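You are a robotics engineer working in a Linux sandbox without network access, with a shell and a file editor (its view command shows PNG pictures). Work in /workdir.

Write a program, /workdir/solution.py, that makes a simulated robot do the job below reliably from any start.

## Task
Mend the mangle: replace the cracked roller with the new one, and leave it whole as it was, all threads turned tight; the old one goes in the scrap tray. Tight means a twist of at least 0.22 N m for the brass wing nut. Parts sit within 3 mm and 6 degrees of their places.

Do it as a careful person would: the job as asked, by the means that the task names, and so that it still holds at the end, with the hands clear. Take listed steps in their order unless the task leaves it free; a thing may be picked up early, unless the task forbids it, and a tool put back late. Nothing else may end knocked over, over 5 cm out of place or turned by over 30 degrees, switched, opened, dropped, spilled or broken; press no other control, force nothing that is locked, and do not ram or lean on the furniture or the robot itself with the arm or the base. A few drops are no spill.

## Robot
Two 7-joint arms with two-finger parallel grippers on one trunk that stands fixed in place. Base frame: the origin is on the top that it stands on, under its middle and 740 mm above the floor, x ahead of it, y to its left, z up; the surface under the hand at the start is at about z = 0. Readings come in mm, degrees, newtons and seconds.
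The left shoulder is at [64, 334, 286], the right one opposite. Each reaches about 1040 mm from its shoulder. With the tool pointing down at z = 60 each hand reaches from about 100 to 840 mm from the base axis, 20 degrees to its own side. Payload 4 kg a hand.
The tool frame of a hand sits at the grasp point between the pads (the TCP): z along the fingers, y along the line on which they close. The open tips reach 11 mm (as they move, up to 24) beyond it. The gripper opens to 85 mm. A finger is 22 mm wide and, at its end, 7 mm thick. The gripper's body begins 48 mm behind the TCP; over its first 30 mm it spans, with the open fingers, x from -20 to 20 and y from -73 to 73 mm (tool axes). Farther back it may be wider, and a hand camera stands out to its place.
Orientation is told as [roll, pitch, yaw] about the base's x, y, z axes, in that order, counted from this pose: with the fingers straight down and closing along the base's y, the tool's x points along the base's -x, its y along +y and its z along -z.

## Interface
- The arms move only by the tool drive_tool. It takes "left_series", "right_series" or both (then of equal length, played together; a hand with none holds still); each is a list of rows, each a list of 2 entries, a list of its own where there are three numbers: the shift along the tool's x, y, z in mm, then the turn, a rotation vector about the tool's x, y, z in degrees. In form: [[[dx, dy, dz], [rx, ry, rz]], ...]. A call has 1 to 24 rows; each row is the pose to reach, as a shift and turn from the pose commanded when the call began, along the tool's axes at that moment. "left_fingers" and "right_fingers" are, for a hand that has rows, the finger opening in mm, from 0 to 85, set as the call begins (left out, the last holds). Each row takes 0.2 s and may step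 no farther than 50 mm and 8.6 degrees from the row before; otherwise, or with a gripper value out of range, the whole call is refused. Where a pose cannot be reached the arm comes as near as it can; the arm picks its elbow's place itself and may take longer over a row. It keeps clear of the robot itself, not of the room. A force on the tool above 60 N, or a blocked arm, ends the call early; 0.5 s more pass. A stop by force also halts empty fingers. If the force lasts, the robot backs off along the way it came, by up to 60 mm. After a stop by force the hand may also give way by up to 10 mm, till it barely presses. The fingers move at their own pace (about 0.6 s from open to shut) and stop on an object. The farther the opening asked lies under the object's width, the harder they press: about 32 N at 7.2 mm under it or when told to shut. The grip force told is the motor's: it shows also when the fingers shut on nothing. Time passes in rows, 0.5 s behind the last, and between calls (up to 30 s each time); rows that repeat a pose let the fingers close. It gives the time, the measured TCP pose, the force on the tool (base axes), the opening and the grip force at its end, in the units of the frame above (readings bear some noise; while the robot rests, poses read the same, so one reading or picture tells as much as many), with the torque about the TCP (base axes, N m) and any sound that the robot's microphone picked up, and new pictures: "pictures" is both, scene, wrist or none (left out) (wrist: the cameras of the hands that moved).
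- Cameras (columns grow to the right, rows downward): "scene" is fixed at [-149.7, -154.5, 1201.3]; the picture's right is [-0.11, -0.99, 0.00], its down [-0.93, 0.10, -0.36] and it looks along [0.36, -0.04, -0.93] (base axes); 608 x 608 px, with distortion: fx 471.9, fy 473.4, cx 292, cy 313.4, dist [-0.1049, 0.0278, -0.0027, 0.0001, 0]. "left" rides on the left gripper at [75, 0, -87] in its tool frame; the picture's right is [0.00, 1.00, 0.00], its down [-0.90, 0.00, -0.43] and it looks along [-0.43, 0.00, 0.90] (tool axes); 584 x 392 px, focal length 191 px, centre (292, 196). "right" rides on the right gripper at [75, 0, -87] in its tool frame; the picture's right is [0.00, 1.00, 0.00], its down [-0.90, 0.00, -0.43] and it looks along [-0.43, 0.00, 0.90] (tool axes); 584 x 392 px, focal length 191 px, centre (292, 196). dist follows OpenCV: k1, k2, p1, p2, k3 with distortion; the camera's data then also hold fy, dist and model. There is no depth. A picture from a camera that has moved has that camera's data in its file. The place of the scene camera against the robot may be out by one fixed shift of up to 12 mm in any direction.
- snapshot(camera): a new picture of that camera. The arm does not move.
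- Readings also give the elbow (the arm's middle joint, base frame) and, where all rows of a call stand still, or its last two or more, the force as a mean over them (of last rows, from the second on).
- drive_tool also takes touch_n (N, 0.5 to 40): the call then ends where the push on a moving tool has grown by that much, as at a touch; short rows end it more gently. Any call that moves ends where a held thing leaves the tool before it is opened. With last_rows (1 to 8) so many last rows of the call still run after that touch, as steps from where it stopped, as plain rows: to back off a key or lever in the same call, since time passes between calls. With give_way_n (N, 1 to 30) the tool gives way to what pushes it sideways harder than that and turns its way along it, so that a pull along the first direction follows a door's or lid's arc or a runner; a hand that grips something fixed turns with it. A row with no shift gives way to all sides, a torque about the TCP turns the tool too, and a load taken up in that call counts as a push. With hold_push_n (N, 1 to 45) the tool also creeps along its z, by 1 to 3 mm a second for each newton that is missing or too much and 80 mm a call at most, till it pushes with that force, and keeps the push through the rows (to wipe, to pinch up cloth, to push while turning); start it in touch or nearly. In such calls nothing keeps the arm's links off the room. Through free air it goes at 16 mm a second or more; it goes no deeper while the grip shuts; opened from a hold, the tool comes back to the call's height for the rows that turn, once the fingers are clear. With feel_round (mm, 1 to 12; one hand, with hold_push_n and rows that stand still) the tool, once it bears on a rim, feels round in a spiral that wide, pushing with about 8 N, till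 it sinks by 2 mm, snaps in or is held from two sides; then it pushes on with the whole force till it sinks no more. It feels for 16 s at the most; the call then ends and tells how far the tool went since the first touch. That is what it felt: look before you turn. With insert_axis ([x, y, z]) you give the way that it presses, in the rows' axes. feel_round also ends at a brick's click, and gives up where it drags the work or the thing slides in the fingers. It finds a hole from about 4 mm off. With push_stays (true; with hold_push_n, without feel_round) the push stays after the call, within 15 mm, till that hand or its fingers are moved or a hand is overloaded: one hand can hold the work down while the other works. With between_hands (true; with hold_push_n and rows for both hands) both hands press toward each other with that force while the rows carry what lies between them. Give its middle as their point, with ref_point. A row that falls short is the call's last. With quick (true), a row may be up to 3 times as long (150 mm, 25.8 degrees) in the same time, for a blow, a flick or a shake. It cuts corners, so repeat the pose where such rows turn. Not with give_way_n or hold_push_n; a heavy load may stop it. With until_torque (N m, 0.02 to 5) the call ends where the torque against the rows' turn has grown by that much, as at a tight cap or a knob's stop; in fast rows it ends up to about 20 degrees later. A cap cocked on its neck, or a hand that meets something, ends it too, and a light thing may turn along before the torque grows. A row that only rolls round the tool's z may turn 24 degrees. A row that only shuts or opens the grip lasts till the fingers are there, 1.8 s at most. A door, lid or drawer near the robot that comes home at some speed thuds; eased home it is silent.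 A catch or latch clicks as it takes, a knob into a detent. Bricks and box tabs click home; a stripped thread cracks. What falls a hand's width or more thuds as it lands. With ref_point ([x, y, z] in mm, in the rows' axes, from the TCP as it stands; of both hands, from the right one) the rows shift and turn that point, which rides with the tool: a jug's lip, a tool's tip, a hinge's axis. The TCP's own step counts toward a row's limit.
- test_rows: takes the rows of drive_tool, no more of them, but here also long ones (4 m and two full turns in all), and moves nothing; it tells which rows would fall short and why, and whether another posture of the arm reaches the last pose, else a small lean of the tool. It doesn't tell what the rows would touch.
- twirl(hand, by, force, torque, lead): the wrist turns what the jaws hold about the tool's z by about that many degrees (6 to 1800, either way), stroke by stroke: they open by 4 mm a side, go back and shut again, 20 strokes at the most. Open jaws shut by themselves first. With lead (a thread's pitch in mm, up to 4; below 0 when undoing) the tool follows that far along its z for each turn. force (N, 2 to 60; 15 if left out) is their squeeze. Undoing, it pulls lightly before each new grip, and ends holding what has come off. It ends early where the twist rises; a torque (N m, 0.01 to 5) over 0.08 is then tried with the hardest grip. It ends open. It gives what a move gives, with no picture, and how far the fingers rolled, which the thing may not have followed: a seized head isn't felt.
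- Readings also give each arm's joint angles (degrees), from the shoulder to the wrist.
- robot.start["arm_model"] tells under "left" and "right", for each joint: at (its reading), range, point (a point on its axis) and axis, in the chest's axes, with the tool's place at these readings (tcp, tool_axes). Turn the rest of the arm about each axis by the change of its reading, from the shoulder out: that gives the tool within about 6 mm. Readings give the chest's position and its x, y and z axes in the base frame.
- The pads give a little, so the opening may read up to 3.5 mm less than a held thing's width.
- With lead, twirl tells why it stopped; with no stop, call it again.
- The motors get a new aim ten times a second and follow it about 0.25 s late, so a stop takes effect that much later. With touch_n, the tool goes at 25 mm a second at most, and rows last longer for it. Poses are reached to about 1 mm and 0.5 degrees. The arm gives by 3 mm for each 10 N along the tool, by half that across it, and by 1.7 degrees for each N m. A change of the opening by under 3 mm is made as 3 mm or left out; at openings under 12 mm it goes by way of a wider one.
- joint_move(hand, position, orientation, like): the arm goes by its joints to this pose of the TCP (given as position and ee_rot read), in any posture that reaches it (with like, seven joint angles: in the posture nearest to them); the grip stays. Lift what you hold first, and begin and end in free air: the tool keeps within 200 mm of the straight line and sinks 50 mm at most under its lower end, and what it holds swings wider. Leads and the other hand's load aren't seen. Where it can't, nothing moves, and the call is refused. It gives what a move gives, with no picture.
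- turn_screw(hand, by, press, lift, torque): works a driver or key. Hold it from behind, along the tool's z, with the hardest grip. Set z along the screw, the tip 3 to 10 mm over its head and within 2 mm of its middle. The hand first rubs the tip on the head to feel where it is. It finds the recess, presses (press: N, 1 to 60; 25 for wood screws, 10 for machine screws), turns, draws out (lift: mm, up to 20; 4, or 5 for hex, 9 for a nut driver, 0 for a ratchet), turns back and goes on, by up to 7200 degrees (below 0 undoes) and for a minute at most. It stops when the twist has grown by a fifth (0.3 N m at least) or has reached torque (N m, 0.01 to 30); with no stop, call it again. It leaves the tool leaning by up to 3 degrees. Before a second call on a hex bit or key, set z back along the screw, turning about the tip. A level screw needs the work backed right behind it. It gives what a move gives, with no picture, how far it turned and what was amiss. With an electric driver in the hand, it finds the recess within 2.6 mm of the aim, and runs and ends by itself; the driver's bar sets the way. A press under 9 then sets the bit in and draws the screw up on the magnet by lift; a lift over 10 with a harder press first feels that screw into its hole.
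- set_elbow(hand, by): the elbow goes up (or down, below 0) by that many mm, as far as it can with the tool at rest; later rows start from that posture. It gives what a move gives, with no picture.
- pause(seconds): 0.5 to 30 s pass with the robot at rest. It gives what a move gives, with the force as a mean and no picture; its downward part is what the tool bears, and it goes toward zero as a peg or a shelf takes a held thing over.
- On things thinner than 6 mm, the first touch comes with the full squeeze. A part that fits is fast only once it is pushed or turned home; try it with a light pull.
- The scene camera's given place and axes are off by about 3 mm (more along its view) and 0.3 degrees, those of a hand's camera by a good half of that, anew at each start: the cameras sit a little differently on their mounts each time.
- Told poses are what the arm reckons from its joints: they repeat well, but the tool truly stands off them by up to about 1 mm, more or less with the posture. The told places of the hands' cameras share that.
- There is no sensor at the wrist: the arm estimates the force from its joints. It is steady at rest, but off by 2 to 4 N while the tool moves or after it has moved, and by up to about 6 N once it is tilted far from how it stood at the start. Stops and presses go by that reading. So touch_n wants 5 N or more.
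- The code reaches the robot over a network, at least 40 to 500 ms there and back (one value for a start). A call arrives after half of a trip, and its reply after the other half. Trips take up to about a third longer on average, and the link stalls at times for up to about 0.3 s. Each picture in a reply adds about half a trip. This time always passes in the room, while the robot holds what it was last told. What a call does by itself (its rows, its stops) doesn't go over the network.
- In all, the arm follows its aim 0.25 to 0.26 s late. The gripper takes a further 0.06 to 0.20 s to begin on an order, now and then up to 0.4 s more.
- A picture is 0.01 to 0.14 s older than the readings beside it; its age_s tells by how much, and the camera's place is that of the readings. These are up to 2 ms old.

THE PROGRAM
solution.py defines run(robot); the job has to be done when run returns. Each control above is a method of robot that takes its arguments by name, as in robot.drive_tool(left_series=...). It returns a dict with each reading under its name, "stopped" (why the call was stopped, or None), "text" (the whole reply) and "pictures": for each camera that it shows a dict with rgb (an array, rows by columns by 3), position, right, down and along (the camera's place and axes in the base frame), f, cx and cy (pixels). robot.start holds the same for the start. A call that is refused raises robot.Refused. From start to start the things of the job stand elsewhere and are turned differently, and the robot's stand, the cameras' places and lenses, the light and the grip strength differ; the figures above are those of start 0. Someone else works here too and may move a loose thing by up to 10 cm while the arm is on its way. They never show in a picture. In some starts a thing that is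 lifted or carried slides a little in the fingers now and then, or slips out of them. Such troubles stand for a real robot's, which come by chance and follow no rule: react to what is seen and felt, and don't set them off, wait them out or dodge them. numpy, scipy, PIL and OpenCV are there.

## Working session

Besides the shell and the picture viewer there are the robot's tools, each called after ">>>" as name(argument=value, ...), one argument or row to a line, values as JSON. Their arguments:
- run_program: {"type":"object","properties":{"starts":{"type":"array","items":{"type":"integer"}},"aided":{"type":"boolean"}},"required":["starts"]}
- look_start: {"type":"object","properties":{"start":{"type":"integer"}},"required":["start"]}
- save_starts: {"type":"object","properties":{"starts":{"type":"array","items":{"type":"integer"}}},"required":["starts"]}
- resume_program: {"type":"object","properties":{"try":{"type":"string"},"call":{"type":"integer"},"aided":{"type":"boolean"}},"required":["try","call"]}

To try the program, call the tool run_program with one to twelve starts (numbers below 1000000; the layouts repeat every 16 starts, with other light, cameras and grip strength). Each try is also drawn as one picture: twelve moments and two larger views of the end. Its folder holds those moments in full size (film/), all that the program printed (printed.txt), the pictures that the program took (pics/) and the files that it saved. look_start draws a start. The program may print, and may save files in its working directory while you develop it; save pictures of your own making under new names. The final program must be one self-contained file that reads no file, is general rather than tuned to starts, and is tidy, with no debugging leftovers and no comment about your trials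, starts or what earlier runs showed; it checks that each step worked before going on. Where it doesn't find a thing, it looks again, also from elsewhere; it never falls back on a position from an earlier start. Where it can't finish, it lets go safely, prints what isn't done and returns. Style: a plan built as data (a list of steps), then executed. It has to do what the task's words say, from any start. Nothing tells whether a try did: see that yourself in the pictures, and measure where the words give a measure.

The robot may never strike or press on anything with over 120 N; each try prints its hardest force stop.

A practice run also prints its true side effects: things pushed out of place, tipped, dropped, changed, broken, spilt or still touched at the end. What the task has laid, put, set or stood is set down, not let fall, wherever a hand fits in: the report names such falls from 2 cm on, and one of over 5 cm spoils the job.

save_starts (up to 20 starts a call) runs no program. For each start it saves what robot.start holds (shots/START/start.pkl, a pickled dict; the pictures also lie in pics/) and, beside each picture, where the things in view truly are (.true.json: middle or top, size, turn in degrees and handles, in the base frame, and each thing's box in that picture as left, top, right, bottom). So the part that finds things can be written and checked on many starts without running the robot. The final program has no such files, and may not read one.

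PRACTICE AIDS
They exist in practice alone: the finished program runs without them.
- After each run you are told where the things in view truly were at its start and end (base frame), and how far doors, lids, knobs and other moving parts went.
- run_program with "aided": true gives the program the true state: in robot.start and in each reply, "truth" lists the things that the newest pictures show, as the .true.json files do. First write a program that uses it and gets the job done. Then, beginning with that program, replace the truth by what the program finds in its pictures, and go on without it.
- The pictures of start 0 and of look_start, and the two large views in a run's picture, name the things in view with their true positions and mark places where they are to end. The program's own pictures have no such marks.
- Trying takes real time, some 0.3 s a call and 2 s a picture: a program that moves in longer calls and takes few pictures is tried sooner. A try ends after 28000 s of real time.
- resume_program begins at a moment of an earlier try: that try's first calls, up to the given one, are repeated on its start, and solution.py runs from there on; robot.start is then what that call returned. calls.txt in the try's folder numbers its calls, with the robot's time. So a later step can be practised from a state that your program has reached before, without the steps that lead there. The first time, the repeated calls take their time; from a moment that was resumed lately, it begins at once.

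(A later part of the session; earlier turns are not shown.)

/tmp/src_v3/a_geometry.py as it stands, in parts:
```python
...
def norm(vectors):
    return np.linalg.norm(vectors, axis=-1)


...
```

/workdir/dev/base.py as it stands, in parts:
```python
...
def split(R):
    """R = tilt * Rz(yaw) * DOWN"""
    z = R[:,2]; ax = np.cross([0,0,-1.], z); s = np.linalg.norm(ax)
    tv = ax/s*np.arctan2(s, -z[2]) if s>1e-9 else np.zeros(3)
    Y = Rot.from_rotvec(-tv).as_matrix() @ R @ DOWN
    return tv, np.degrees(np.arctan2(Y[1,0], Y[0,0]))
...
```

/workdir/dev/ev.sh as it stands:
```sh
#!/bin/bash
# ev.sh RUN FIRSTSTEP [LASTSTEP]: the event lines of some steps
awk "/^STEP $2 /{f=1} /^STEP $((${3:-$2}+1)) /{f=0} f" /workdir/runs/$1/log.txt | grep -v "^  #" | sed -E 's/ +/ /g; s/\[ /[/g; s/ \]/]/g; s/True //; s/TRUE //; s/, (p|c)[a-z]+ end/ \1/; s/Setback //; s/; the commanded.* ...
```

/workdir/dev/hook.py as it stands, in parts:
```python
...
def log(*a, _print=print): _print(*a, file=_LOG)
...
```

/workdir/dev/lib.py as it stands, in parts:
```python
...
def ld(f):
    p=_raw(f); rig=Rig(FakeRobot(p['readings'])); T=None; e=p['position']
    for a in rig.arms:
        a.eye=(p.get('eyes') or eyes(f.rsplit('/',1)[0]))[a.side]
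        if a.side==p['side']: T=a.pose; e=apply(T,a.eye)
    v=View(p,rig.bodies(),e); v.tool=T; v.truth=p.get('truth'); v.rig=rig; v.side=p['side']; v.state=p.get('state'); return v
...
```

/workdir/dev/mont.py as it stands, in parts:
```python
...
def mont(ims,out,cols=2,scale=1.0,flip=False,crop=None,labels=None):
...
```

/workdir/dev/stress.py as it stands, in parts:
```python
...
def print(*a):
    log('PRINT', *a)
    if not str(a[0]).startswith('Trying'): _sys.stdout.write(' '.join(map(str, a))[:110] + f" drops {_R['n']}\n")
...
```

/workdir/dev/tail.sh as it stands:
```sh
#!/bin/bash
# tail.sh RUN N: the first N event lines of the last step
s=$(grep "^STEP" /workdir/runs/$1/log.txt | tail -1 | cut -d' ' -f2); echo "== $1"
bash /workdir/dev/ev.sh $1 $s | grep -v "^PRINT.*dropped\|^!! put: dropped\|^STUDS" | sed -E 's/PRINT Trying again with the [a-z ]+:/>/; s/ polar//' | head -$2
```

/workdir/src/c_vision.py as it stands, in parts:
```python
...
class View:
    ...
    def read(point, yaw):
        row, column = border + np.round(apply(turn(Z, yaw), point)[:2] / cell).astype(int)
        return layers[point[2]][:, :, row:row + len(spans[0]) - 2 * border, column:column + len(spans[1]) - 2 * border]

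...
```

```bash
cd /workdir && bash dev/tail.sh 025_start0 40 | tail -n +23; echo; grep -B12 "^STEP 7" runs/025_start1/log.txt | grep -v test | cut -c1-170 | sed -E 's/ F\[.* g[0-9.]+//'; grep -A12 "^DROP spring, plain" runs/025_start13/log.txt | grep PIC; bash dev/tail.sh 025_start10 16;  bash dev/tail.sh 025_start2 12
```

```text
TAKE cracked roller right w45 [281.3 -514.6 34.] [288.1 -39.9 34. -129.1 0. -0.] #457
PUT cracked roller ScrapTray #462
HOLD q0.64 slid0.64 d[-0.2 0.9 -0.5] r[-0. 0. -0.] err [-0.3 -0.7 0.3] yaw 0.0 tilt 130
ID scrap tray q0.01 max0.57 n3 [233.3 -632.7 0.] yaw -2.9 tilt 0.0 err [74.3 -4.7 0.] yaw -93.0 tilt 0
LOWER cracked roller high 24.3 off [-0.6 -0.7]
!! put: it came to rest 24 mm too high
> it came to rest 24 mm too high
PUT cracked roller Aside #471
HOLD q0.59 slid0.66 d[-0.1 -0.7 -0.7] r[0. -0. -0.] err [0.3 0.6 2.7] yaw 90.0 tilt 130
LOWER cracked roller high 2.7 off [0.7 -0.1]
ID cracked roller q0.68 max0.68 n1 [390.2 -230.1 22.5] yaw 90.0 tilt 0.0 err [-0.8 -0.1 0.5] yaw -90.0 tilt 129
TAKE cracked roller right w45 [390.2 -222.1 34.] [347.3 18.1 34. 71.9 0. -0.] #494
PUT cracked roller ScrapTray #499
DROP cracked roller at [225.3 -632.3 170.]
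ID cracked roller q0.66 max0.66 n1 [242.4 -634. 39.6] yaw 176.0 tilt 8.2 err [-0.6 1. -0.4] yaw -4.0 tilt 129
TAKE cracked roller right w45 [234.4 -633.4 51.1] [349.9 -60.1 51.1 -123.9 0. -0.] #511
PUT cracked roller ScrapTray #516
HOLD q0.59 slid0.61 d[-0.9 0.1 -1.5] r[0. -0. 0.2] err [0.6 0.2 1.3] yaw -3.0 tilt 130
ID scrap tray q0.52 max0.64 n3 [102.9 -624.5 0.] yaw -3.2 tilt 0.0 err [-70.1 4.5 0.] yaw -93.0 tilt 0

  #287 drive l cross<_dropping<travel n8 t466.5 p[207.4,-299.7,238.6] r[-0.1,24.8,19.9] q[66,52,3,43,-27,88,98] ez546 
  #288 PIC v036 left picture<look<inspect
  #290 drive l cross<_dropping<travel n10 t469.4 p[350.7,-238.7,234.2] r[0.0,-0.1,79.8] q[71,51,24,42,-19,90,45] ez548 
  #291 PIC v037 left picture<look<inspect
  #293 drive l cross<_dropping<travel n5 t475.5 p[403.9,-267.8,88.9] r[-0.1,0.1,109.8] q[68,66,29,38,-26,80,20] ez454 
  #294 PIC v038 left picture<look<inspect
  #296 drive l cross<_dropping<travel n3 t476.9 p[352.0,-318.4,88.1] r[-0.2,0.0,109.8] q[71,71,28,25,-26,87,11] ez418 
  #297 PIC v039 left picture<look<inspect
ID spring, plain end True q0.55 max0.55 n12 [ 397.3 -345.6   15. ] yaw -126.8 tilt 0.0 
STEP 7 take off the spring, crank end #297 t476.9 cpu45
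  #289 PIC v036 left picture<look<inspect
  #292 PIC v037 left picture<look<inspect
== 025_start10
STEP 11 lay the cracked roller in the scrap tray #391 t655.2 cpu74
ID cracked roller q0.53 max0.59 n4 [244.9 -249.9 125.5] yaw 90.4 tilt 0.0 err [-0.1 0.1 -0.5] yaw -90.0 tilt 0
TAKE cracked roller right w45 [244.8 -241.9 137.] [204.6 25.4 137. 64.9 0. -0.] #397
PUT cracked roller ScrapTray #402
DROP cracked roller at [262.8 -245.7 233.3]
!! locate: stopped in row 3 (right hand): the held thing left the tool
> stopped in row 3 (right hand): the held thing left the tool
!! locate: stopped in row 3 (right hand): the held thing left the tool
> stopped in row 3 (right hand): the held thing left the tool
!! locate: stopped in row 3 (right hand): the held thing left the tool
> stopped in row 3 (right hand): the held thing left the tool
!! locate: stopped in row 3 (right hand): the held thing left the tool
> stopped in row 3 (right hand): the held thing left the tool
!! locate: stopped in row 3 (right hand): the held thing left the tool
> stopped in row 3 (right hand): the held thing left the tool
!! locate: stopped in row 3 (right hand): the force on the tool passed its limit at 60 N (the readings are from after the stop)
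== 025_start2
STEP 19 refit the wing nut p #847 t1493.9 cpu133
ID wing nut p q0.66 max0.67 n6 [468.9 202.8 0.9] yaw 153.8 tilt 0.5 err [0.9 -0.3 0.4] yaw -26.0 tilt 0
TAKE wing nut p left w15 [468.7 202.6 27.3] [426.9 -17.6 27.3 -31.1 0.4 -0.3] #855
PUT wing nut p Seat #860
DROP wing nut p at [493.3 211.8 148.2]
ID wing nut p q0.0 max0.66 n22 [422.6 186.1 8.] yaw -179.5 tilt 90.0 err [0.7 -0.4 -0.] yaw 1.0 tilt 90
ID wing nut p q0.54 max0.57 n17 [422.6 185.5 6.9] yaw -179.1 tilt 84.9 err [0.9 -0.9 -0.2] yaw 1.0 tilt 90
TAKE wing nut p left w40 [422.2 167.6 25.7] [407.4 -32.1 25.7 -55.1 10.3 2.7] #877
!! take: the fingers shut to 15 mm, not 40 mm
> the fingers shut to 15 mm, not 40 mm
ID wing nut p q0.08 max0.61 n6 [407.2 179.2 7.6] yaw -156.9 tilt 89.4 err [1.3 0.6 -0.3] yaw 23.0 tilt 90
TAKE wing nut p right w40 [413.7 162.5 25.] [570.5 50.3 25. -116.9 8. -6.4] #889
```

```bash
cd /workdir; grep -A22 "^DROP cracked" runs/025_start10/log.txt | grep -v "test\|^PRINT\|^!!" | cut -c1-230 | sed -E 's/ q\[[^]]*\] ez[0-9]+//; s/cross<_dropping<//; s/ Tz[-0-9.]+//; s/\(right hand\)//' | cut -c1-170| head -12; bash dev/tail.sh 025_start2 60 | tail -n +13 | grep -v "^>" | cut -c1-100 | head -16; cat > /tmp/p8.py <<'EOF'
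exec(open('/workdir/dev/lib.py').read())
import re
L=open('/workdir/runs/025_start0/log.txt').read()
pics=re.findall(r'PIC (v\d+) \w+ picture<look<put\nHOLD.*\nID scrap tray',L); print(pics)
ims=[ld('025_start0/'+pics[0]).rgb,ld('025_start13/v036').rgb,ld('025_start13/v037').rgb,ld('025_start1/v039').rgb]
mont(ims,'/workdir/dev/m.png',2,0.85)
EOF
python /tmp/p8.py
```

```text
DROP cracked roller at [ 262.8 -245.7  233.3]
  #405 drive r fingers<_dropping<travel n1 t683.0 p[331.7,-277.3,217.4] r[-0.2,0.0,-103.7] F[-1.6,0.5,0.7] w0.0 g23.1 
  #406 drive r fingers<withdraw<let_go n1 t684.5 p[331.7,-277.3,217.2] r[-0.3,0.0,-103.7] F[-1.7,0.5,0.6] w64.8 g0.1 
  #407 drive r rise<withdraw<let_go n1 t685.4 p[331.1,-277.6,227.4] r[-0.3,0.0,-103.6] F[-2.0,-0.8,1.0] w64.8 g0.1 
  #409 drive r travel n9 t688.4 p[265.6,-243.5,142.2] r[0.3,3.7,-162.2] F[28.4,-3.5,5.6] w72.0 g8.8 
  #411 drive r unwind n8 t689.7 p[270.7,-237.0,198.1] r[-0.1,-0.6,-162.0] F[-0.4,0.1,-0.1] w66.0 g0.4 stopped in row 3 : the held thing left the tool; the commanded
  #413 drive r travel n3 t691.4 p[256.8,-241.6,154.0] r[-1.5,1.7,-161.9] F[6.1,18.6,40.7] w85.2 g24.4 
  #415 drive r unwind n8 t692.8 p[273.2,-238.0,205.3] r[0.2,-0.5,-160.7] F[-0.9,0.3,-0.6] w65.3 g0.0 stopped in row 3 : the held thing left the tool; the commanded 
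  #417 drive r travel n3 t694.4 p[255.7,-242.9,153.6] r[-1.3,1.8,-160.5] F[6.7,17.7,39.1] w85.7 g24.7 
  #419 drive r unwind n8 t695.7 p[271.7,-240.7,203.5] r[0.2,-0.7,-160.0] F[-2.4,0.2,-0.1] w65.3 g0.2 stopped in row 3 : the held thing left the tool; the commanded 
TAKE wing nut p right w40 [413.7 162.5 25.] [570.5 50.3 25. -116.9 8. -6.4] #889
!! take: the fingers shut to 15 mm, not 40 mm
ID wing nut p q0.51 max0.51 n17 [400.9 162.7 12.6] yaw -129.6 tilt 117.9 err [0. -0.2 0.7] yaw 50.0 
ID wing nut p q0.51 max0.51 n22 [401. 162.7 12.6] yaw -129.9 tilt 117.9 err [0.2 -0.2 0.7] yaw 50.0 
ID wing nut p q0.48 max0.49 n17 [400.9 162.8 11.8] yaw -130.0 tilt 117.5 err [0.1 -0.1 -0.1] yaw 50.
ID wing nut p q0.48 max0.5 n17 [400.7 162.2 12.2] yaw -130.2 tilt 117.8 err [-0.2 -0.7 0.3] yaw 50.0
ID wing nut p q0.49 max0.52 n17 [401.5 162.5 13.3] yaw -130.3 tilt 117.9 err [0.6 -0.5 1.3] yaw 50.0
ID wing nut p q0.48 max0.5 n17 [401. 162.5 11.1] yaw -129.8 tilt 117.0 err [0.1 -0.6 -0.7] yaw 50.0 
ID wing nut p q0.49 max0.49 n22 [401.2 162.6 11.6] yaw -129.9 tilt 117.4 err [0.2 -0.6 -0.2] yaw 50.
ID wing nut p q0.47 max0.5 n22 [401.2 162.7 11.7] yaw -129.7 tilt 116.8 err [0.3 -0.5 -0.1] yaw 50.0
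ID wing nut p q0.49 max0.51 n22 [401.4 162.7 12.1] yaw -130.2 tilt 117.9 err [0.5 -0.3 0.2] yaw 50.0
PRINT Stopped: the wing nut p could not be brought to its place. Not done: refit the wing nut, plain
['v066', 'v072', 'v079', 'v082', 'v085']
```

View /workdir/dev/m.png

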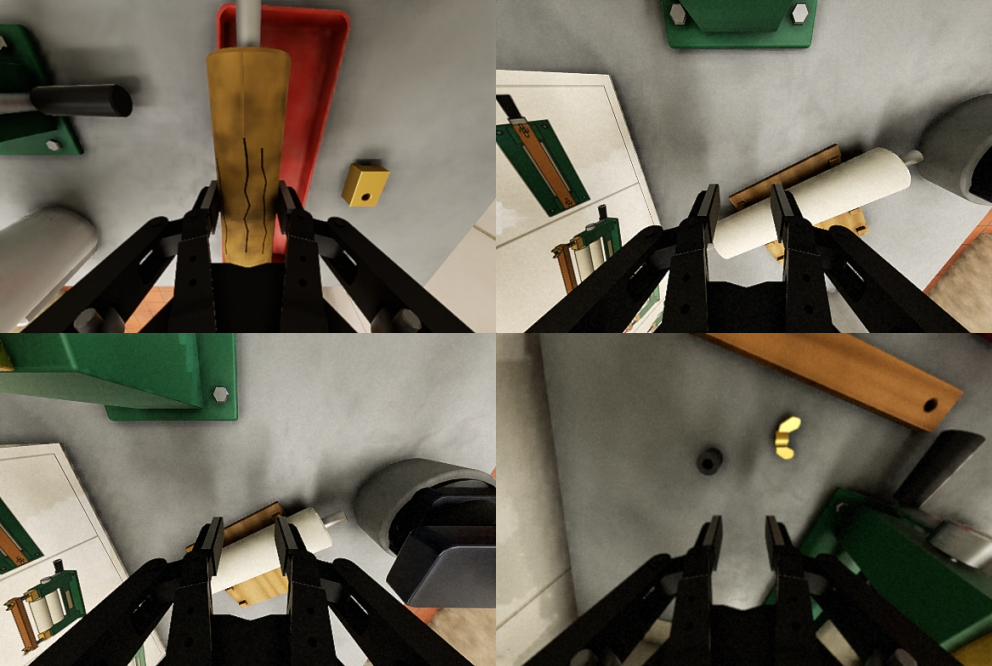

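```bash
cd /workdir && cat > dev/drops.py <<'EOF'
import re,sys,glob,numpy as np
for run in sorted(glob.glob(f'/workdir/runs/{sys.argv[1]}_*')):
    L=open(run+'/log.txt').read().split('\n'); out=[]
    for i,l in enumerate(L):
        if m:=re.match(r'DROP (.*) at \[(.*)\]',l):
            p=np.array(m[2].split(),float); q=None; n=0
            for k in L[i+1:]:
                if k.startswith(('TAKE','STEP')): break
                if k.startswith('ID '+m[1]): n+=1
                if r:=re.match(r'ID '+m[1]+r' True .*?\[(.*?)\] yaw \S+ tilt (\S+)',k): q=np.array(r[1].split(),float); t=float(r[2])
            nm=m[1].replace('wing ','')[:3]
            out.append(f"{nm} z{p[2]:.0f} "+(f"LOST{p[:2].round()}" if q is None else f"d{np.linalg.norm((q-p)[:2]):.0f} t{t:.0f}"+(f" Z{q[2]:.0f}" if q[2]>30 else '')+(f" n{n}" if n>2 else '')))
    print(run.split('start')[1],'; '.join(out))
EOF
python dev/drops.py 025; grep -h -A12 "^TAKE wing.* w\(40\|18\)" runs/02[25]_*/log.txt runs/018_*/log.txt | grep -E "^TAKE|fingers<shut" | sed -E 's/.*(w40|w18).*polar \[(.*)\].*/\1 \2/; s/.* (w[0-9.]+) g.*/-> \1/' | tr -s ' ' | paste - - ; bash dev/tail.sh 025_start3 8; grep -B3 -A3 "^DROP" runs/025_start15/log.txt | cut -c1-140;
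```

```text
0 spr z107 d9 t0; cra z198 d22 t0; cra z91 d33 t0; cra z92 d23 t0; cra z170 d17 t8 Z40; cra z91 d2 t7 Z40; cra z103 d12 t7 Z40
1 pre z225 d55 t0; spr z221 d261 t0
10 nut z144 d150 t90; nut z180 d2 t0; pre z228 d46 t0; spr z252 d166 t90; blo z232 d66 t180 n3; cra z233 LOST[ 263. -246.]
13 spr z258 LOST[ 244. -109.]
15 blo z249 d604 t90 Z35 n14
2 nut z198 d2 t0; cra z270 d365 t0 n3; new z116 d7 t0; blo z182 d68 t90; pre z245 d36 t0; nut z148 d75 t85
3 nut z228 d70 t91; spr z254 d297 t90; blo z255 d89 t0; blo z228 d6 t0; spr z218 d186 t90
4 blo z222 d43 t0; spr z164 d75 t90
5 nut z234 d113 t88; nut z227 d4 t0; spr z146 d21 t90; blo z253 d179 t90; blo z244 d108 t180 n3; cra z189 d126 t0; cra z390 LOST[ 277. -628.]
6 blo z246 d75 t0; new z257 d227 t0; pre z236 d76 t0
7 nut z226 d5 t0; spr z172 d4 t0; blo z240 d170 t180 n3; new z121 d6 t3 Z30; blo z181 d80 t180; blo z264 d141 t0; blo z104 d97 t180
8 nut z226 d91 t90; pre z150 d36 t0; blo z213 d72 t0; nut z99 d9 t1
w40 428.4 -11.5 22.9 47.8 -0.6 -0.7	-> w40.3
w40 407.4 -32.1 25.7 -55.1 10.3 2.7	-> w15.1
w40 570.5 50.3 25. -116.9 8. -6.4	-> w15.1
w40 367. -20.6 25.2 51.1 6.1 -8.3	-> w15.5
== 025_start3
STEP 16 refit the spring p #546 t948.2 cpu102
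ID spring p q0.45 max0.45 n12 [429.8 -288.1 15.] yaw 89.9 tilt 0.0 err [-0.2 0.9 0.] yaw -86.0 tilt 0
TAKE spring p right w21 [429.8 -288.1 33.8] [372.2 6.5 33.8 83.4 0. -0.] #559
PUT spring p Seat #566
DROP spring p at [229.8 -247.7 217.8]
ID spring p False q0.0 max0.16 n12 [222.6 -232.8 140.7] yaw 89.8 tilt 0.0 err [-21.4 209.2 -22.3] yaw -114.0 tilt 0
ID spring p q0.46 max0.47 n12 [44.3 -249.6 10.5] yaw 64.5 tilt 90.0 err [-0.7 0.4 0.5] yaw -35.0 tilt 90
TAKE spring p right w21 [53.5 -236.4 24.] [315.3 65.8 24. -10.8 9.3 49.1] #607
PUT block, plain end Seat #493
  #494 drive l _dropping<travel<hover n14 t880.4 p[187.5,-21.4,245.2] r[0.8,1.0,108.7] F[0.2,0.6,-2.9] Tz-0.04 w31.9 g24.4 q[49,14,-25,104,6
  #495 drive l _dropping<travel<hover n3 t881.6 p[244.8,-67.2,254.3] r[0.0,1.8,89.9] F[0.9,-0.6,-0.6] Tz0.0 w41.5 g0.1 q[45,22,-26,92,10,67,
DROP block, plain end at [208.1 -38.8 249.4]
  #496 drive l fingers<_dropping<travel n1 t882.9 p[244.8,-67.2,254.5] r[-0.1,1.9,90.0] F[1.1,-0.5,-0.4] Tz-0.02 w0.0 g17.9 q[45,21,-26,92,1
!! put: Setback dropped
PRINT Trying again with the block, plain end: dropped
```

```bash
cd /workdir; ls; wc -l src/*.py; cat src/a_geometry.py src/b_models.py
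```

```text
dev
pics
runs
shots
solution.py
src
start0
  214 src/a_geometry.py
   77 src/b_models.py
  228 src/c_vision.py
  155 src/d_things.py
  240 src/e_arm.py
  180 src/f_scene.py
  304 src/g_grips.py
  364 src/h_job.py
 1762 total
"""Mend the mangle: take it apart, exchange the cracked roller and build it up again.

Every part is a small solid model. Its pose is found by fitting the model's edges to the hand
cameras' pictures, and each grip is chosen by testing the hand's model against everything known.
Lengths are in mm, angles in degrees, and poses are 4 x 4 matrices in the base frame.
"""
import contextlib
import functools
import itertools
from collections import namedtuple
from dataclasses import dataclass, field, replace

import cv2
import numpy as np
from scipy import ndimage
from scipy.spatial import ConvexHull
from scipy.spatial.transform import Rotation

cv2.setNumThreads(1)

# ---------------------------------------------------------------- poses

X, Y, Z = np.eye(3)
HERE = np.eye(4)


def shift(*offset):
    pose = np.eye(4)
    pose[:3, 3] = np.ravel(offset)
    return pose


def turn(axis, degrees=1.0):
    pose = np.eye(4)
    pose[:3, :3] = cv2.Rodrigues(np.radians(degrees) * np.asarray(axis, float))[0]
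    return pose


def turned_in_place(pose, rotation):
    return shift(pose[:3, 3]) @ rotation @ shift(-pose[:3, 3]) @ pose


def from_axes(y_axis, z_axis, origin):
    pose = shift(origin)
    pose[:3, :3] = np.column_stack([np.cross(y_axis, z_axis), y_axis, z_axis])
    return pose


def inverse(pose):
    return np.linalg.inv(pose)


def apply(pose, points):
    return np.asarray(points) @ pose[:3, :3].T + pose[:3, 3]


def norm(vectors):
    return np.linalg.norm(vectors, axis=-1)


def unit(vectors):
    return vectors / np.maximum(norm(vectors), 1e-9)[..., None]


def angle(a, b):
    return np.degrees(np.arccos(np.clip(unit(a) @ unit(b), -1, 1)))


def swing(a, b):
    """The rotation vector of the shortest turn from one direction to another."""
    axis = np.cross(a, b)
    if norm(axis) < 1e-6:
        axis = np.cross(a, X if abs(a[0]) < 0.9 else Y)
    return unit(axis) * angle(a, b)


def heading(vector):
    return np.degrees(np.arctan2(vector[1], vector[0]))


def wrap(degrees):
    return (degrees + 180) % 360 - 180


def rotation_vector(pose):
    return Rotation.from_matrix(pose[:3, :3]).as_rotvec(degrees=True)


def apart(a, b):
    """The distance and the angle between two poses."""
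    return norm(a[:3, 3] - b[:3, 3]), norm(rotation_vector(inverse(a) @ b))


def ramp(values, zero, one):
    return np.clip((values - zero) / (one - zero), 0, 1)


def grid(*ranges):
    return np.stack(np.meshgrid(*ranges, indexing="ij"), -1)


# ---------------------------------------------------------------- solid models

def box(xs, ys, zs):
    return np.array(list(itertools.product(xs, ys, zs)), float)


def circle(centre, axis, radius, sides):
    spokes = np.linspace(0, 2 * np.pi, sides, endpoint=False)
    flat = radius * np.column_stack([np.cos(spokes), np.sin(spokes), 0 * spokes])
    return apply(shift(centre) @ turn(swing(Z, np.asarray(axis, float))), flat)


def rod(start, end, radius, sides=24):
    axis = np.subtract(end, start)
    return np.vstack([circle(start, axis, radius, sides), circle(end, axis, radius, sides)])


def rim(centre, normal, radius):
    """The mouth of a hole, as a line drawn on a face."""
    points = circle(centre, normal, radius * 1.01, 20)
    return np.vstack([points, points[:1]]), normal


class Shape:
    """A union of convex solids, each given by its corners, with lines drawn on its faces."""

    def __init__(self, solids, lines=(), spacing=8.0):
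        self.hulls = [ConvexHull(corners) for corners in solids]
        self.lines, self.spacing = lines, spacing
        self.corners = np.vstack(solids)
        self.core = np.vstack([share * solid + (1 - share) * solid.mean(0) for solid in solids for share in (0.55, 0.75)])
        self.planes = [np.unique(hull.equations.round(5) + 0.0, axis=0) for hull in self.hulls]
        self.lows = np.array([corners.min(0) for corners in solids])
        self.highs = np.array([corners.max(0) for corners in solids])
        self.centre = (self.corners.min(0) + self.corners.max(0)) / 2
        self.radius = norm(self.corners - self.centre).max()

    def edges(self):
        """Points on the edges: place, direction, and the normals of the two faces that meet there."""
        pieces = [(a, b, normal, normal) for line, normal in self.lines for a, b in zip(line, line[1:])]
        for hull in self.hulls:
            for face, neighbours in enumerate(hull.neighbors):
                for opposite, other in enumerate(neighbours):
                    normals = hull.equations[[face, other], :3]
                    if other > face and normals[0] @ normals[1] < 0.9999:
                        pieces.append((*hull.points[np.delete(hull.simplices[face], opposite)], *normals))
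        samples = []
        for a, b, first, second in pieces:
            along = np.subtract(b, a, dtype=float)
            count = max(1, round(norm(along) / self.spacing))
            samples += [(a + along * (i + 0.5) / count, unit(along), first, second) for i in range(count)]
        samples = np.array(samples)
        outside = samples[:, 0] + 0.3 * unit(samples[:, 2] + samples[:, 3])
        return samples[self.distance(outside) > 0].transpose(1, 0, 2)

    def skin(self):
        """Points spread over the whole surface, the corners among them."""
        spread = []
        for hull in self.hulls:
            for a, b, c in hull.points[hull.simplices]:
                steps = np.linspace(0, 1, int(max(norm(b - a), norm(c - a)) / self.spacing) + 2)
                weights = grid(steps, steps).reshape(-1, 2)
                spread.append(a + weights[weights.sum(1) < 1.001] @ [b - a, c - a])
        spread = np.vstack(spread)
        _, thinned = np.unique(np.floor(spread / self.spacing), axis=0, return_index=True)
        return np.vstack([self.corners, spread[thinned]])

    def distance(self, points, far=30.0):
        """How far points lie outside the shape (negative inside), counted up to `far`."""
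        least = np.full(len(points), far)
        for planes, low, high in zip(self.planes, self.lows, self.highs):
            near = np.flatnonzero(((points > low - far) & (points < high + far)).all(1))
            if len(near):
                least[near] = np.minimum(least[near], (points[near] @ planes[:, :3].T + planes[:, 3]).max(1))
        return least

    def first_hit(self, eye, rays):
        """How far each unit ray from the eye runs before it meets the shape."""
        first = np.full(len(rays), np.inf)
        middles = (self.lows + self.highs) / 2 - eye
        beyond = norm(middles) ** 2 - norm(self.highs - self.lows) ** 2 / 4
        aimed = (rays @ middles.T > np.sqrt(np.maximum(beyond, 0))) | (beyond < 0)
        for solid in np.flatnonzero(aimed.any(0)):
            which, planes = np.flatnonzero(aimed[:, solid]), self.planes[solid]
            slope = rays[which] @ planes[:, :3].T + 1e-12
            run = -(planes[:, :3] @ eye + planes[:, 3]) / slope
            enter, leave = np.where(slope < 0, run, 0).max(1), np.where(slope > 0, run, np.inf).min(1)
            first[which] = np.minimum(first[which], np.where(enter < leave, enter, np.inf))
        return first


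Body = namedtuple("Body", "shape pose colour", defaults=[None])


def distance(bodies, points, far=30.0):
    least = np.full(len(points), far)
    middle = points.mean(0)
    spread = norm(points - middle).max() + far
    for shape, pose, _ in bodies:
        if norm(apply(pose, shape.centre) - middle) < spread + shape.radius:
            least = np.minimum(least, shape.distance(apply(inverse(pose), points), far))
    return least


def first_hit(bodies, eye, rays):
    first = np.full(len(rays), np.inf)
    for shape, pose, _ in bodies:
        first = np.minimum(first, shape.first_hit((eye - pose[:3, 3]) @ pose[:3, :3], rays @ pose[:3, :3]))
    return first


# ---------------------------------------------------------------- the robot's body

FINGERS_DOWN = np.diag([-1.0, 1.0, -1.0, 1.0])
CAMERA_IN_TOOL = np.array([75.0, 0.0, -87.4])
UPPER_ARM, FOREARM, WRIST_TO_TCP = 421.0, 314.0, 309.0
PAD_LENGTH = 37.5

OPEN_PADS = Shape([side * np.vstack([box([10.9], (43.7, 49.1), (-26, 11)), box([-10.9], (42.6, 49.1), (-26, 11))])
                   for side in ([1, 1, 1], [1, -1, 1])], spacing=1.5)
ARM_BASE = Shape([rod((0, 0, 0), (0, 0, 235), 48, 12), rod((0, 0, 235), (0, 0, 335), 66, 12)])
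ARM_ROOM = Shape([rod((0, 0, 0), (0, 0, 520), 50, 12)])
HAND_ROOM = Shape([rod((0, 0, 70), (0, 0, -380), 130, 12)])
ARM_LINKS = [Shape([rod((0, 0, -45), (0, 0, length + 45), 58, 8)]) for length in (UPPER_ARM, FOREARM)]
MAST = Shape([rod((0, 0, 0), (0, 0, 75), 48, 12), box((-130, 65), (-34, 34), (70, 130)),
              rod((-25, 0, 128), (-171, 0, 727), 32, 8), rod((-171, 0, 727), (-171, 0, 900), 34, 8),
              box((-200, -75), (-70, 70), (800, 950))])


def fingertip(opening):
    """How far the fingertips reach beyond the TCP."""
    return np.interp(opening, [0, 16, 32, 45, 60, 72, 85], [24.1, 24.1, 23.1, 21.5, 18.6, 15.3, 10.7])


@functools.cache
def hand(opening):
    """The gripper with its camera and the wrist, in the tool frame."""
    tip, gap = fingertip(opening), opening / 2
    knee, knee_z = np.interp(opening, [0, 56], [63, 69]), np.interp(opening, [0, 85], [-64, -88])
    solids = [np.vstack([box((-19, 19), (-30, 30), [-48]), box((-36, 36), (-36, 36), (-80, -135))]),
              rod((0, 0, -135), (0, 0, -265), 46, 12), rod((0, 0, -265), (0, 0, -WRIST_TO_TCP - 45), 60, 12),
              box((40, 82), (-46, 46), (-175, -140)), box((62, 100), (-16, 16), (-125, -95))]
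    for side in ([1, 1, 1], [1, -1, 1]):
        joint = box((-14, 14), (gap + 2, gap + 32), [tip - 50])
        solids += [side * box((-11, 11), (gap, gap + 7), (tip - PAD_LENGTH, tip)),
                   side * box((-8, 8), (gap + 7, gap + 13), (tip - 40, tip - 8)),
                   side * np.vstack([joint, box((-13, 13), (gap + 2, gap + 15), [tip - 37])]),
                   side * np.vstack([joint, box((-19, 19), (8, knee), (knee_z - 7, knee_z))])]
    return Shape(solids, spacing=9.0)


# ---------------------------------------------------------------- the mangle

STUD_X, STUD_TOP = 141.0, 206.0
ROLLER_Z, BLOCK_Z, SPRING_Z, BAR_Z, NUT_Z = 125.5, 126.0, 163.0, 186.0, 194.0
THREAD_START, PITCH = 201.6, 1.25

FRAME = Shape([box((-165, 165), (-60, 60), (0, 6)), box((105, 155), (-30, 30), (6, 126)),
               box((-155, -105), (-30, 30), (6, 126))], spacing=5.0)
CROSS_BEAM = Shape([box((-105, 105), (-19, 19), (6, 40))])
LOWER_ROLLER = Shape([rod((-99, 0, 80), (99, 0, 80), 22.5, 36)], spacing=5.0)
CRANK = Shape([rod((-155, 0, 80), (-180, 0, 80), 22, 12), box((-182, -165), (-12, 12), (12, 80)),
               rod((-180, 0, 25), (-246, 0, 25), 13, 12)])
STUD = Shape([np.vstack([rod((0, 0, BLOCK_Z), (0, 0, STUD_TOP - 2), 4), circle((0, 0, STUD_TOP), Z, 3, 24)])],
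             spacing=3.0)

WING = [(7.5, 1.5), (12, 3), (19, 9.5), (20.3, 15), (18.7, 19.3), (16, 21), (11.6, 19), (7, 11)]
NUT = Shape([rod((0, 0, 0), (0, 0, 11), 8)]
            + [np.array([(side * x, y, z) for x, z in WING for y in (-1.9, 1.9)]) for side in (1, -1)],
            [rim((0, 0, 11), Z, 4.2), rim((0, 0, 0), -Z, 4.2)], spacing=2.0)
SPRING = Shape([rod((0, 0, -15), (0, 0, 15), 10.5)],
               [rim((0, 0, 15), Z, 5), rim((0, 0, -15), -Z, 5)], spacing=2.5)
BLOCK = Shape([box((-35, 13.6), (-16, 16), (0, 22))],
              [rim((0, 0, 22), Z, 5.5), rim((0, 0, 0), -Z, 5.5),
               ([(-35, -8, 0), (-35, -8, 7), (-35, 8, 7), (-35, 8, 0)], -X),
               ([(-35, -8, 0), (-14, -8, 0), (-14, 8, 0), (-35, 8, 0)], -Z)], spacing=3.0)
BAR = Shape([box((-160, 160), (-17, 17), (-8, 8))],
            [rim((x, 0, 8 * up), up * Z, 5) for x in (STUD_X, -STUD_X) for up in (1, -1)], spacing=4.0)
ROLLER = Shape([rod((-99, 0, 0), (99, 0, 0), 22.5, 36), rod((-124, 0, 0), (124, 0, 0), 5.7)], spacing=4.0)
TRAY = Shape([box((-150, 150), (-50, 50), (0, 4))]
             + [box((-150, 150), (side * 47, side * 50), (0, 28)) for side in (1, -1)]
             + [box((side * 147, side * 150), (-50, 50), (0, 28)) for side in (1, -1)])
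ROLLER_REST = Shape([box((-75, 75), (-70, 70), (0, 5))])
PAGE = shift(0, 0, 6) @ turn(X, 60) @ shift(0, 148.5, 0)
LEAFLET = Shape([apply(PAGE, box((-210, 210), (-148.5, 148.5), (-2, 0)))], spacing=12.0)
LEAFLET_STAND = Shape([np.vstack([apply(PAGE, box((-218, 218), (-156, 156), [8])), box((-218, 218), [200], (0, 10))])])
```

```bash
cd /workdir; cat src/d_things.py
```

```text
# ---------------------------------------------------------------- the kinds of things

Grip = namedtuple("Grip", "centre axis width depths ahead cost", defaults=[0, 0])
Grip.__doc__ = """Where the pads close on a thing, along which of its axes, and how wide it is there.

The fingertips go between the two `depths` past the centre, and `ahead` of it toward the camera."""


@dataclass(eq=False)
class Kind:
    """What one sort of thing looks like and how it can be handled.

    `rests` are the ways it can lie, upright first; from the leans in `settling` it drops upright.
    `twins` are the turns that leave it the same, as does any turn about `round_about`.
    """
    shape: Shape
    colour: str
    probes: np.ndarray
    search_yaws: range
    rests: list
    twins: list
    grips: list = field(default_factory=list)
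    round_about: np.ndarray = None
    settling: list = field(default_factory=list)

    @property
    def small(self):
        return self.shape.radius < 50

    def lying(self, rotation):
        """The pose, so turned, in which it rests on the ground with its middle over the origin."""
        middle = apply(rotation, self.shape.centre)
        return shift(-middle[0], -middle[1], -apply(rotation, self.shape.corners)[:, 2].min()) @ rotation

    def like(self, pose, other):
        """Of the poses that look the same as this one, the one nearest to the other."""
        pose = max((pose @ twin for twin in self.twins), key=lambda twin: (twin * other)[:3, :3].sum())
        if self.round_about is None:
            return pose
        rotation = turn(swing(other[:3, :3] @ self.round_about, pose[:3, :3] @ self.round_about))
        return shift(pose[:3, 3]) @ rotation @ shift(-other[:3, 3]) @ other

    def squared(self, pose):
        """The same pose, with a round thing that lies on its side rolled so that its y is level."""
        if self.round_about is None or abs(pose[2, :3] @ self.round_about) > 0.9:
            return pose
        level = unit(np.cross(Z, pose[:3, :3] @ self.round_about))
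        return turned_in_place(pose, turn(swing(pose[:3, 1], level if level @ pose[:3, 1] > 0 else -level)))


def spun(axis, step, whole=360):
    return [turn(axis, degrees) for degrees in range(0, whole, step)]


def combined(firsts, seconds):
    return [first @ second for first in firsts for second in seconds]


NUTS = Kind(NUT, "yellow", outline_probes(3, 3, 22, 8), range(1),
            [HERE] + [turn(X, 90) @ turn(Z, sag) for sag in (17, -17)], spun(Z, 180),
            [Grip((0, 0, 5.5), apply(turn(Z, flat), Y), 15, (1, 3.2)) for flat in (22.5, -22.5)]
            + [Grip((0, 0, 15), apply(turn(Z, sag), X), 40, (4, 9), 0, 5) for sag in (17, -17)]
            + [Grip((0, 0, 9), Z, 18, (4, 9), 0, 7)],
            settling=[turn(X, lean) for lean in (15, -15, 30, -30)])
SPRINGS = Kind(SPRING, "black", outline_probes(4, 4, 22, 13), range(1),
               [HERE, turn(Y, 90), turn(Y, -90)], combined(spun(X, 180), spun(Z, 30)),
               [Grip((0, 0, 0), side[:3, 1], 21, (0, 5)) for side in spun(Z, 30, 180)]
               + [Grip((0, 0, 0), Z, 30, (4, 8), 0, 6)], Z)
BLOCKS = Kind(BLOCK, "yellow", outline_probes(7, 7, 32, 15), range(1),
              spun(X, 90) + [turn(Y, 90), turn(Y, -90)], [HERE],
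              [Grip((-9, 0, 11), Y, 32, (1, 6)), Grip((-9, 0, 11), Y, 32, (-2, -0.5), 0, 0.1),
               Grip((-10.7, 0, 11), X, 49, (0, 6), 0, 2), Grip((-11, 0, 11), Z, 22, (0, 6), 0, 2)])
BARS = Kind(BAR, "yellow", outline_probes(145, 6, 28, 12), range(0, 180, 5),
            spun(X, 90, 180), combined(spun(X, 180), spun(Z, 180)),
            [Grip((0, 0, 0), Y, 34, (1, 4.5), ahead, cost) for ahead, cost in ((45, 0), (0, 2), (85, 3))]
            + [Grip((0, 0, 0), Z, 16, (-8, -6))], settling=[turn(X, 50), turn(X, -50)])
NEW_ROLLERS = Kind(ROLLER, "white", outline_probes(85, 10, 28, 25), range(0, 180, 6), [HERE], spun(Z, 180),
                   [Grip((0, 0, 0), apply(turn(X, lean), Y), 45, (5, 10), ahead, ((ahead - 4) / 25) ** 2)
                    for lean in range(-36, 37, 12) for ahead in (8, 25, 42, -8, -25, -42)], X)
OLD_ROLLERS = replace(NEW_ROLLERS, colour="yellow")
TRAYS = Kind(TRAY, "red", outline_probes(135, 35, 35, 14), range(0, 180, 10), [HERE], spun(Z, 180))
RESTS = Kind(ROLLER_REST, "yellow", outline_probes(60, 55, 30, 5), range(0, 180, 10), [HERE], spun(Z, 180))


@dataclass(eq=False)
class Thing:
    """A loose thing: where it is thought to be, and where it belongs in the mangle's frame."""
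    name: str
    kind: Kind
    seat: np.ndarray = None
    pose: np.ndarray = None

    def at(self, pose):
        return Body(self.kind.shape, pose, self.kind.colour)


# ---------------------------------------------------------------- recognising things

Sighting = namedtuple("Sighting", "quality pose")
CONVINCING, PLAIN = 0.33, 0.6


def sight(kind, pose, views, others, free, doubt, axes=HERE):
    """Fit a thing to the pictures; the quality counts both its edges and its colour."""
    fitted = fit([Body(kind.shape, HERE, kind.colour)], pose, views, others, free, doubt, axes)
    core, coloured = apply(fitted.pose, kind.shape.core), []
    for view in views:
        coloured += list(view.shows(kind.colour, core)[view.sees(core, others) & ~view.glares(core)].clip(0, 1))
    return Sighting(fitted.support * ramp((sum(coloured) + 0.5) / (len(coloured) + 1), 0.15, 0.65), fitted.pose)


def best_first(sightings):
    return sorted(sightings, key=lambda sighting: -sighting.quality)


def best_of(sightings):
    return best_first([*sightings, Sighting(0.0, None)])[0]


def sharpen(kind, pose, views, others):
    """The closest fit from a rough pose; a thing is taken to stand higher, or to lean, only if that is plainly better."""
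    best = sight(kind, pose, views, others, SLIDING, 4)
    for free in (LEVEL, FREE) if kind.grips else ():
        freer = sight(kind, sight(kind, best.pose, views, others, free, 7).pose, views, others, free, 3)
        moved = norm(apply(kind.like(freer.pose, best.pose) - best.pose, kind.shape.corners)).max()
        if freer.quality > best.quality + (0.05 if moved > 5 else 0.15):
            best = freer
    return best._replace(quality=best.quality * credible(kind.shape, best.pose, views, others))


def credible(shape, pose, views, others):
    """From 0 to 1: a thing cannot lie inside something else, nor be recognised where it is hidden."""
    core, solid = apply(pose, shape.core), [body for body in others if body.shape is not STUD]
    buried = np.mean(np.minimum(distance(solid, core), core[:, 2]) < -2)
    shown = np.mean([first_hit(solid, view.eye, unit(core - view.eye)) > norm(core - view.eye) for view in views])
    return ramp(buried, 0.6, 0.1) * ramp(shown, 0.15, 0.5)


def right_way_round(pose, guess, views, others):
    """Of the four poses in which a block has the same outline, the one that best explains its bore and groove."""
    def evidence(flipped):
        fitted = fit([Body(BLOCK, HERE, BLOCKS.colour)], flipped, views, others, SLIDING, 1)
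        return (fitted.support - 0.25) * fitted.edges + 1.5 * (apart(flipped, guess)[1] < 45)

    flips = combined(spun(X, 180), spun(Z, 180))
    return max((pose @ shift(BLOCK.centre) @ flip @ shift(-BLOCK.centre) for flip in flips), key=evidence)


def recognise(kind, spot, views, others):
    """Try each way in which a thing may lie at a spot; the answer is the likeliest few."""
    rests = combined(spun(Z, 30), kind.rests) if kind.small else kind.rests
    return best_first(sight(kind, spot @ kind.lying(rest), views, others, SLIDING, 8 if kind.small else 10)
                      for rest in rests)[:5]
```

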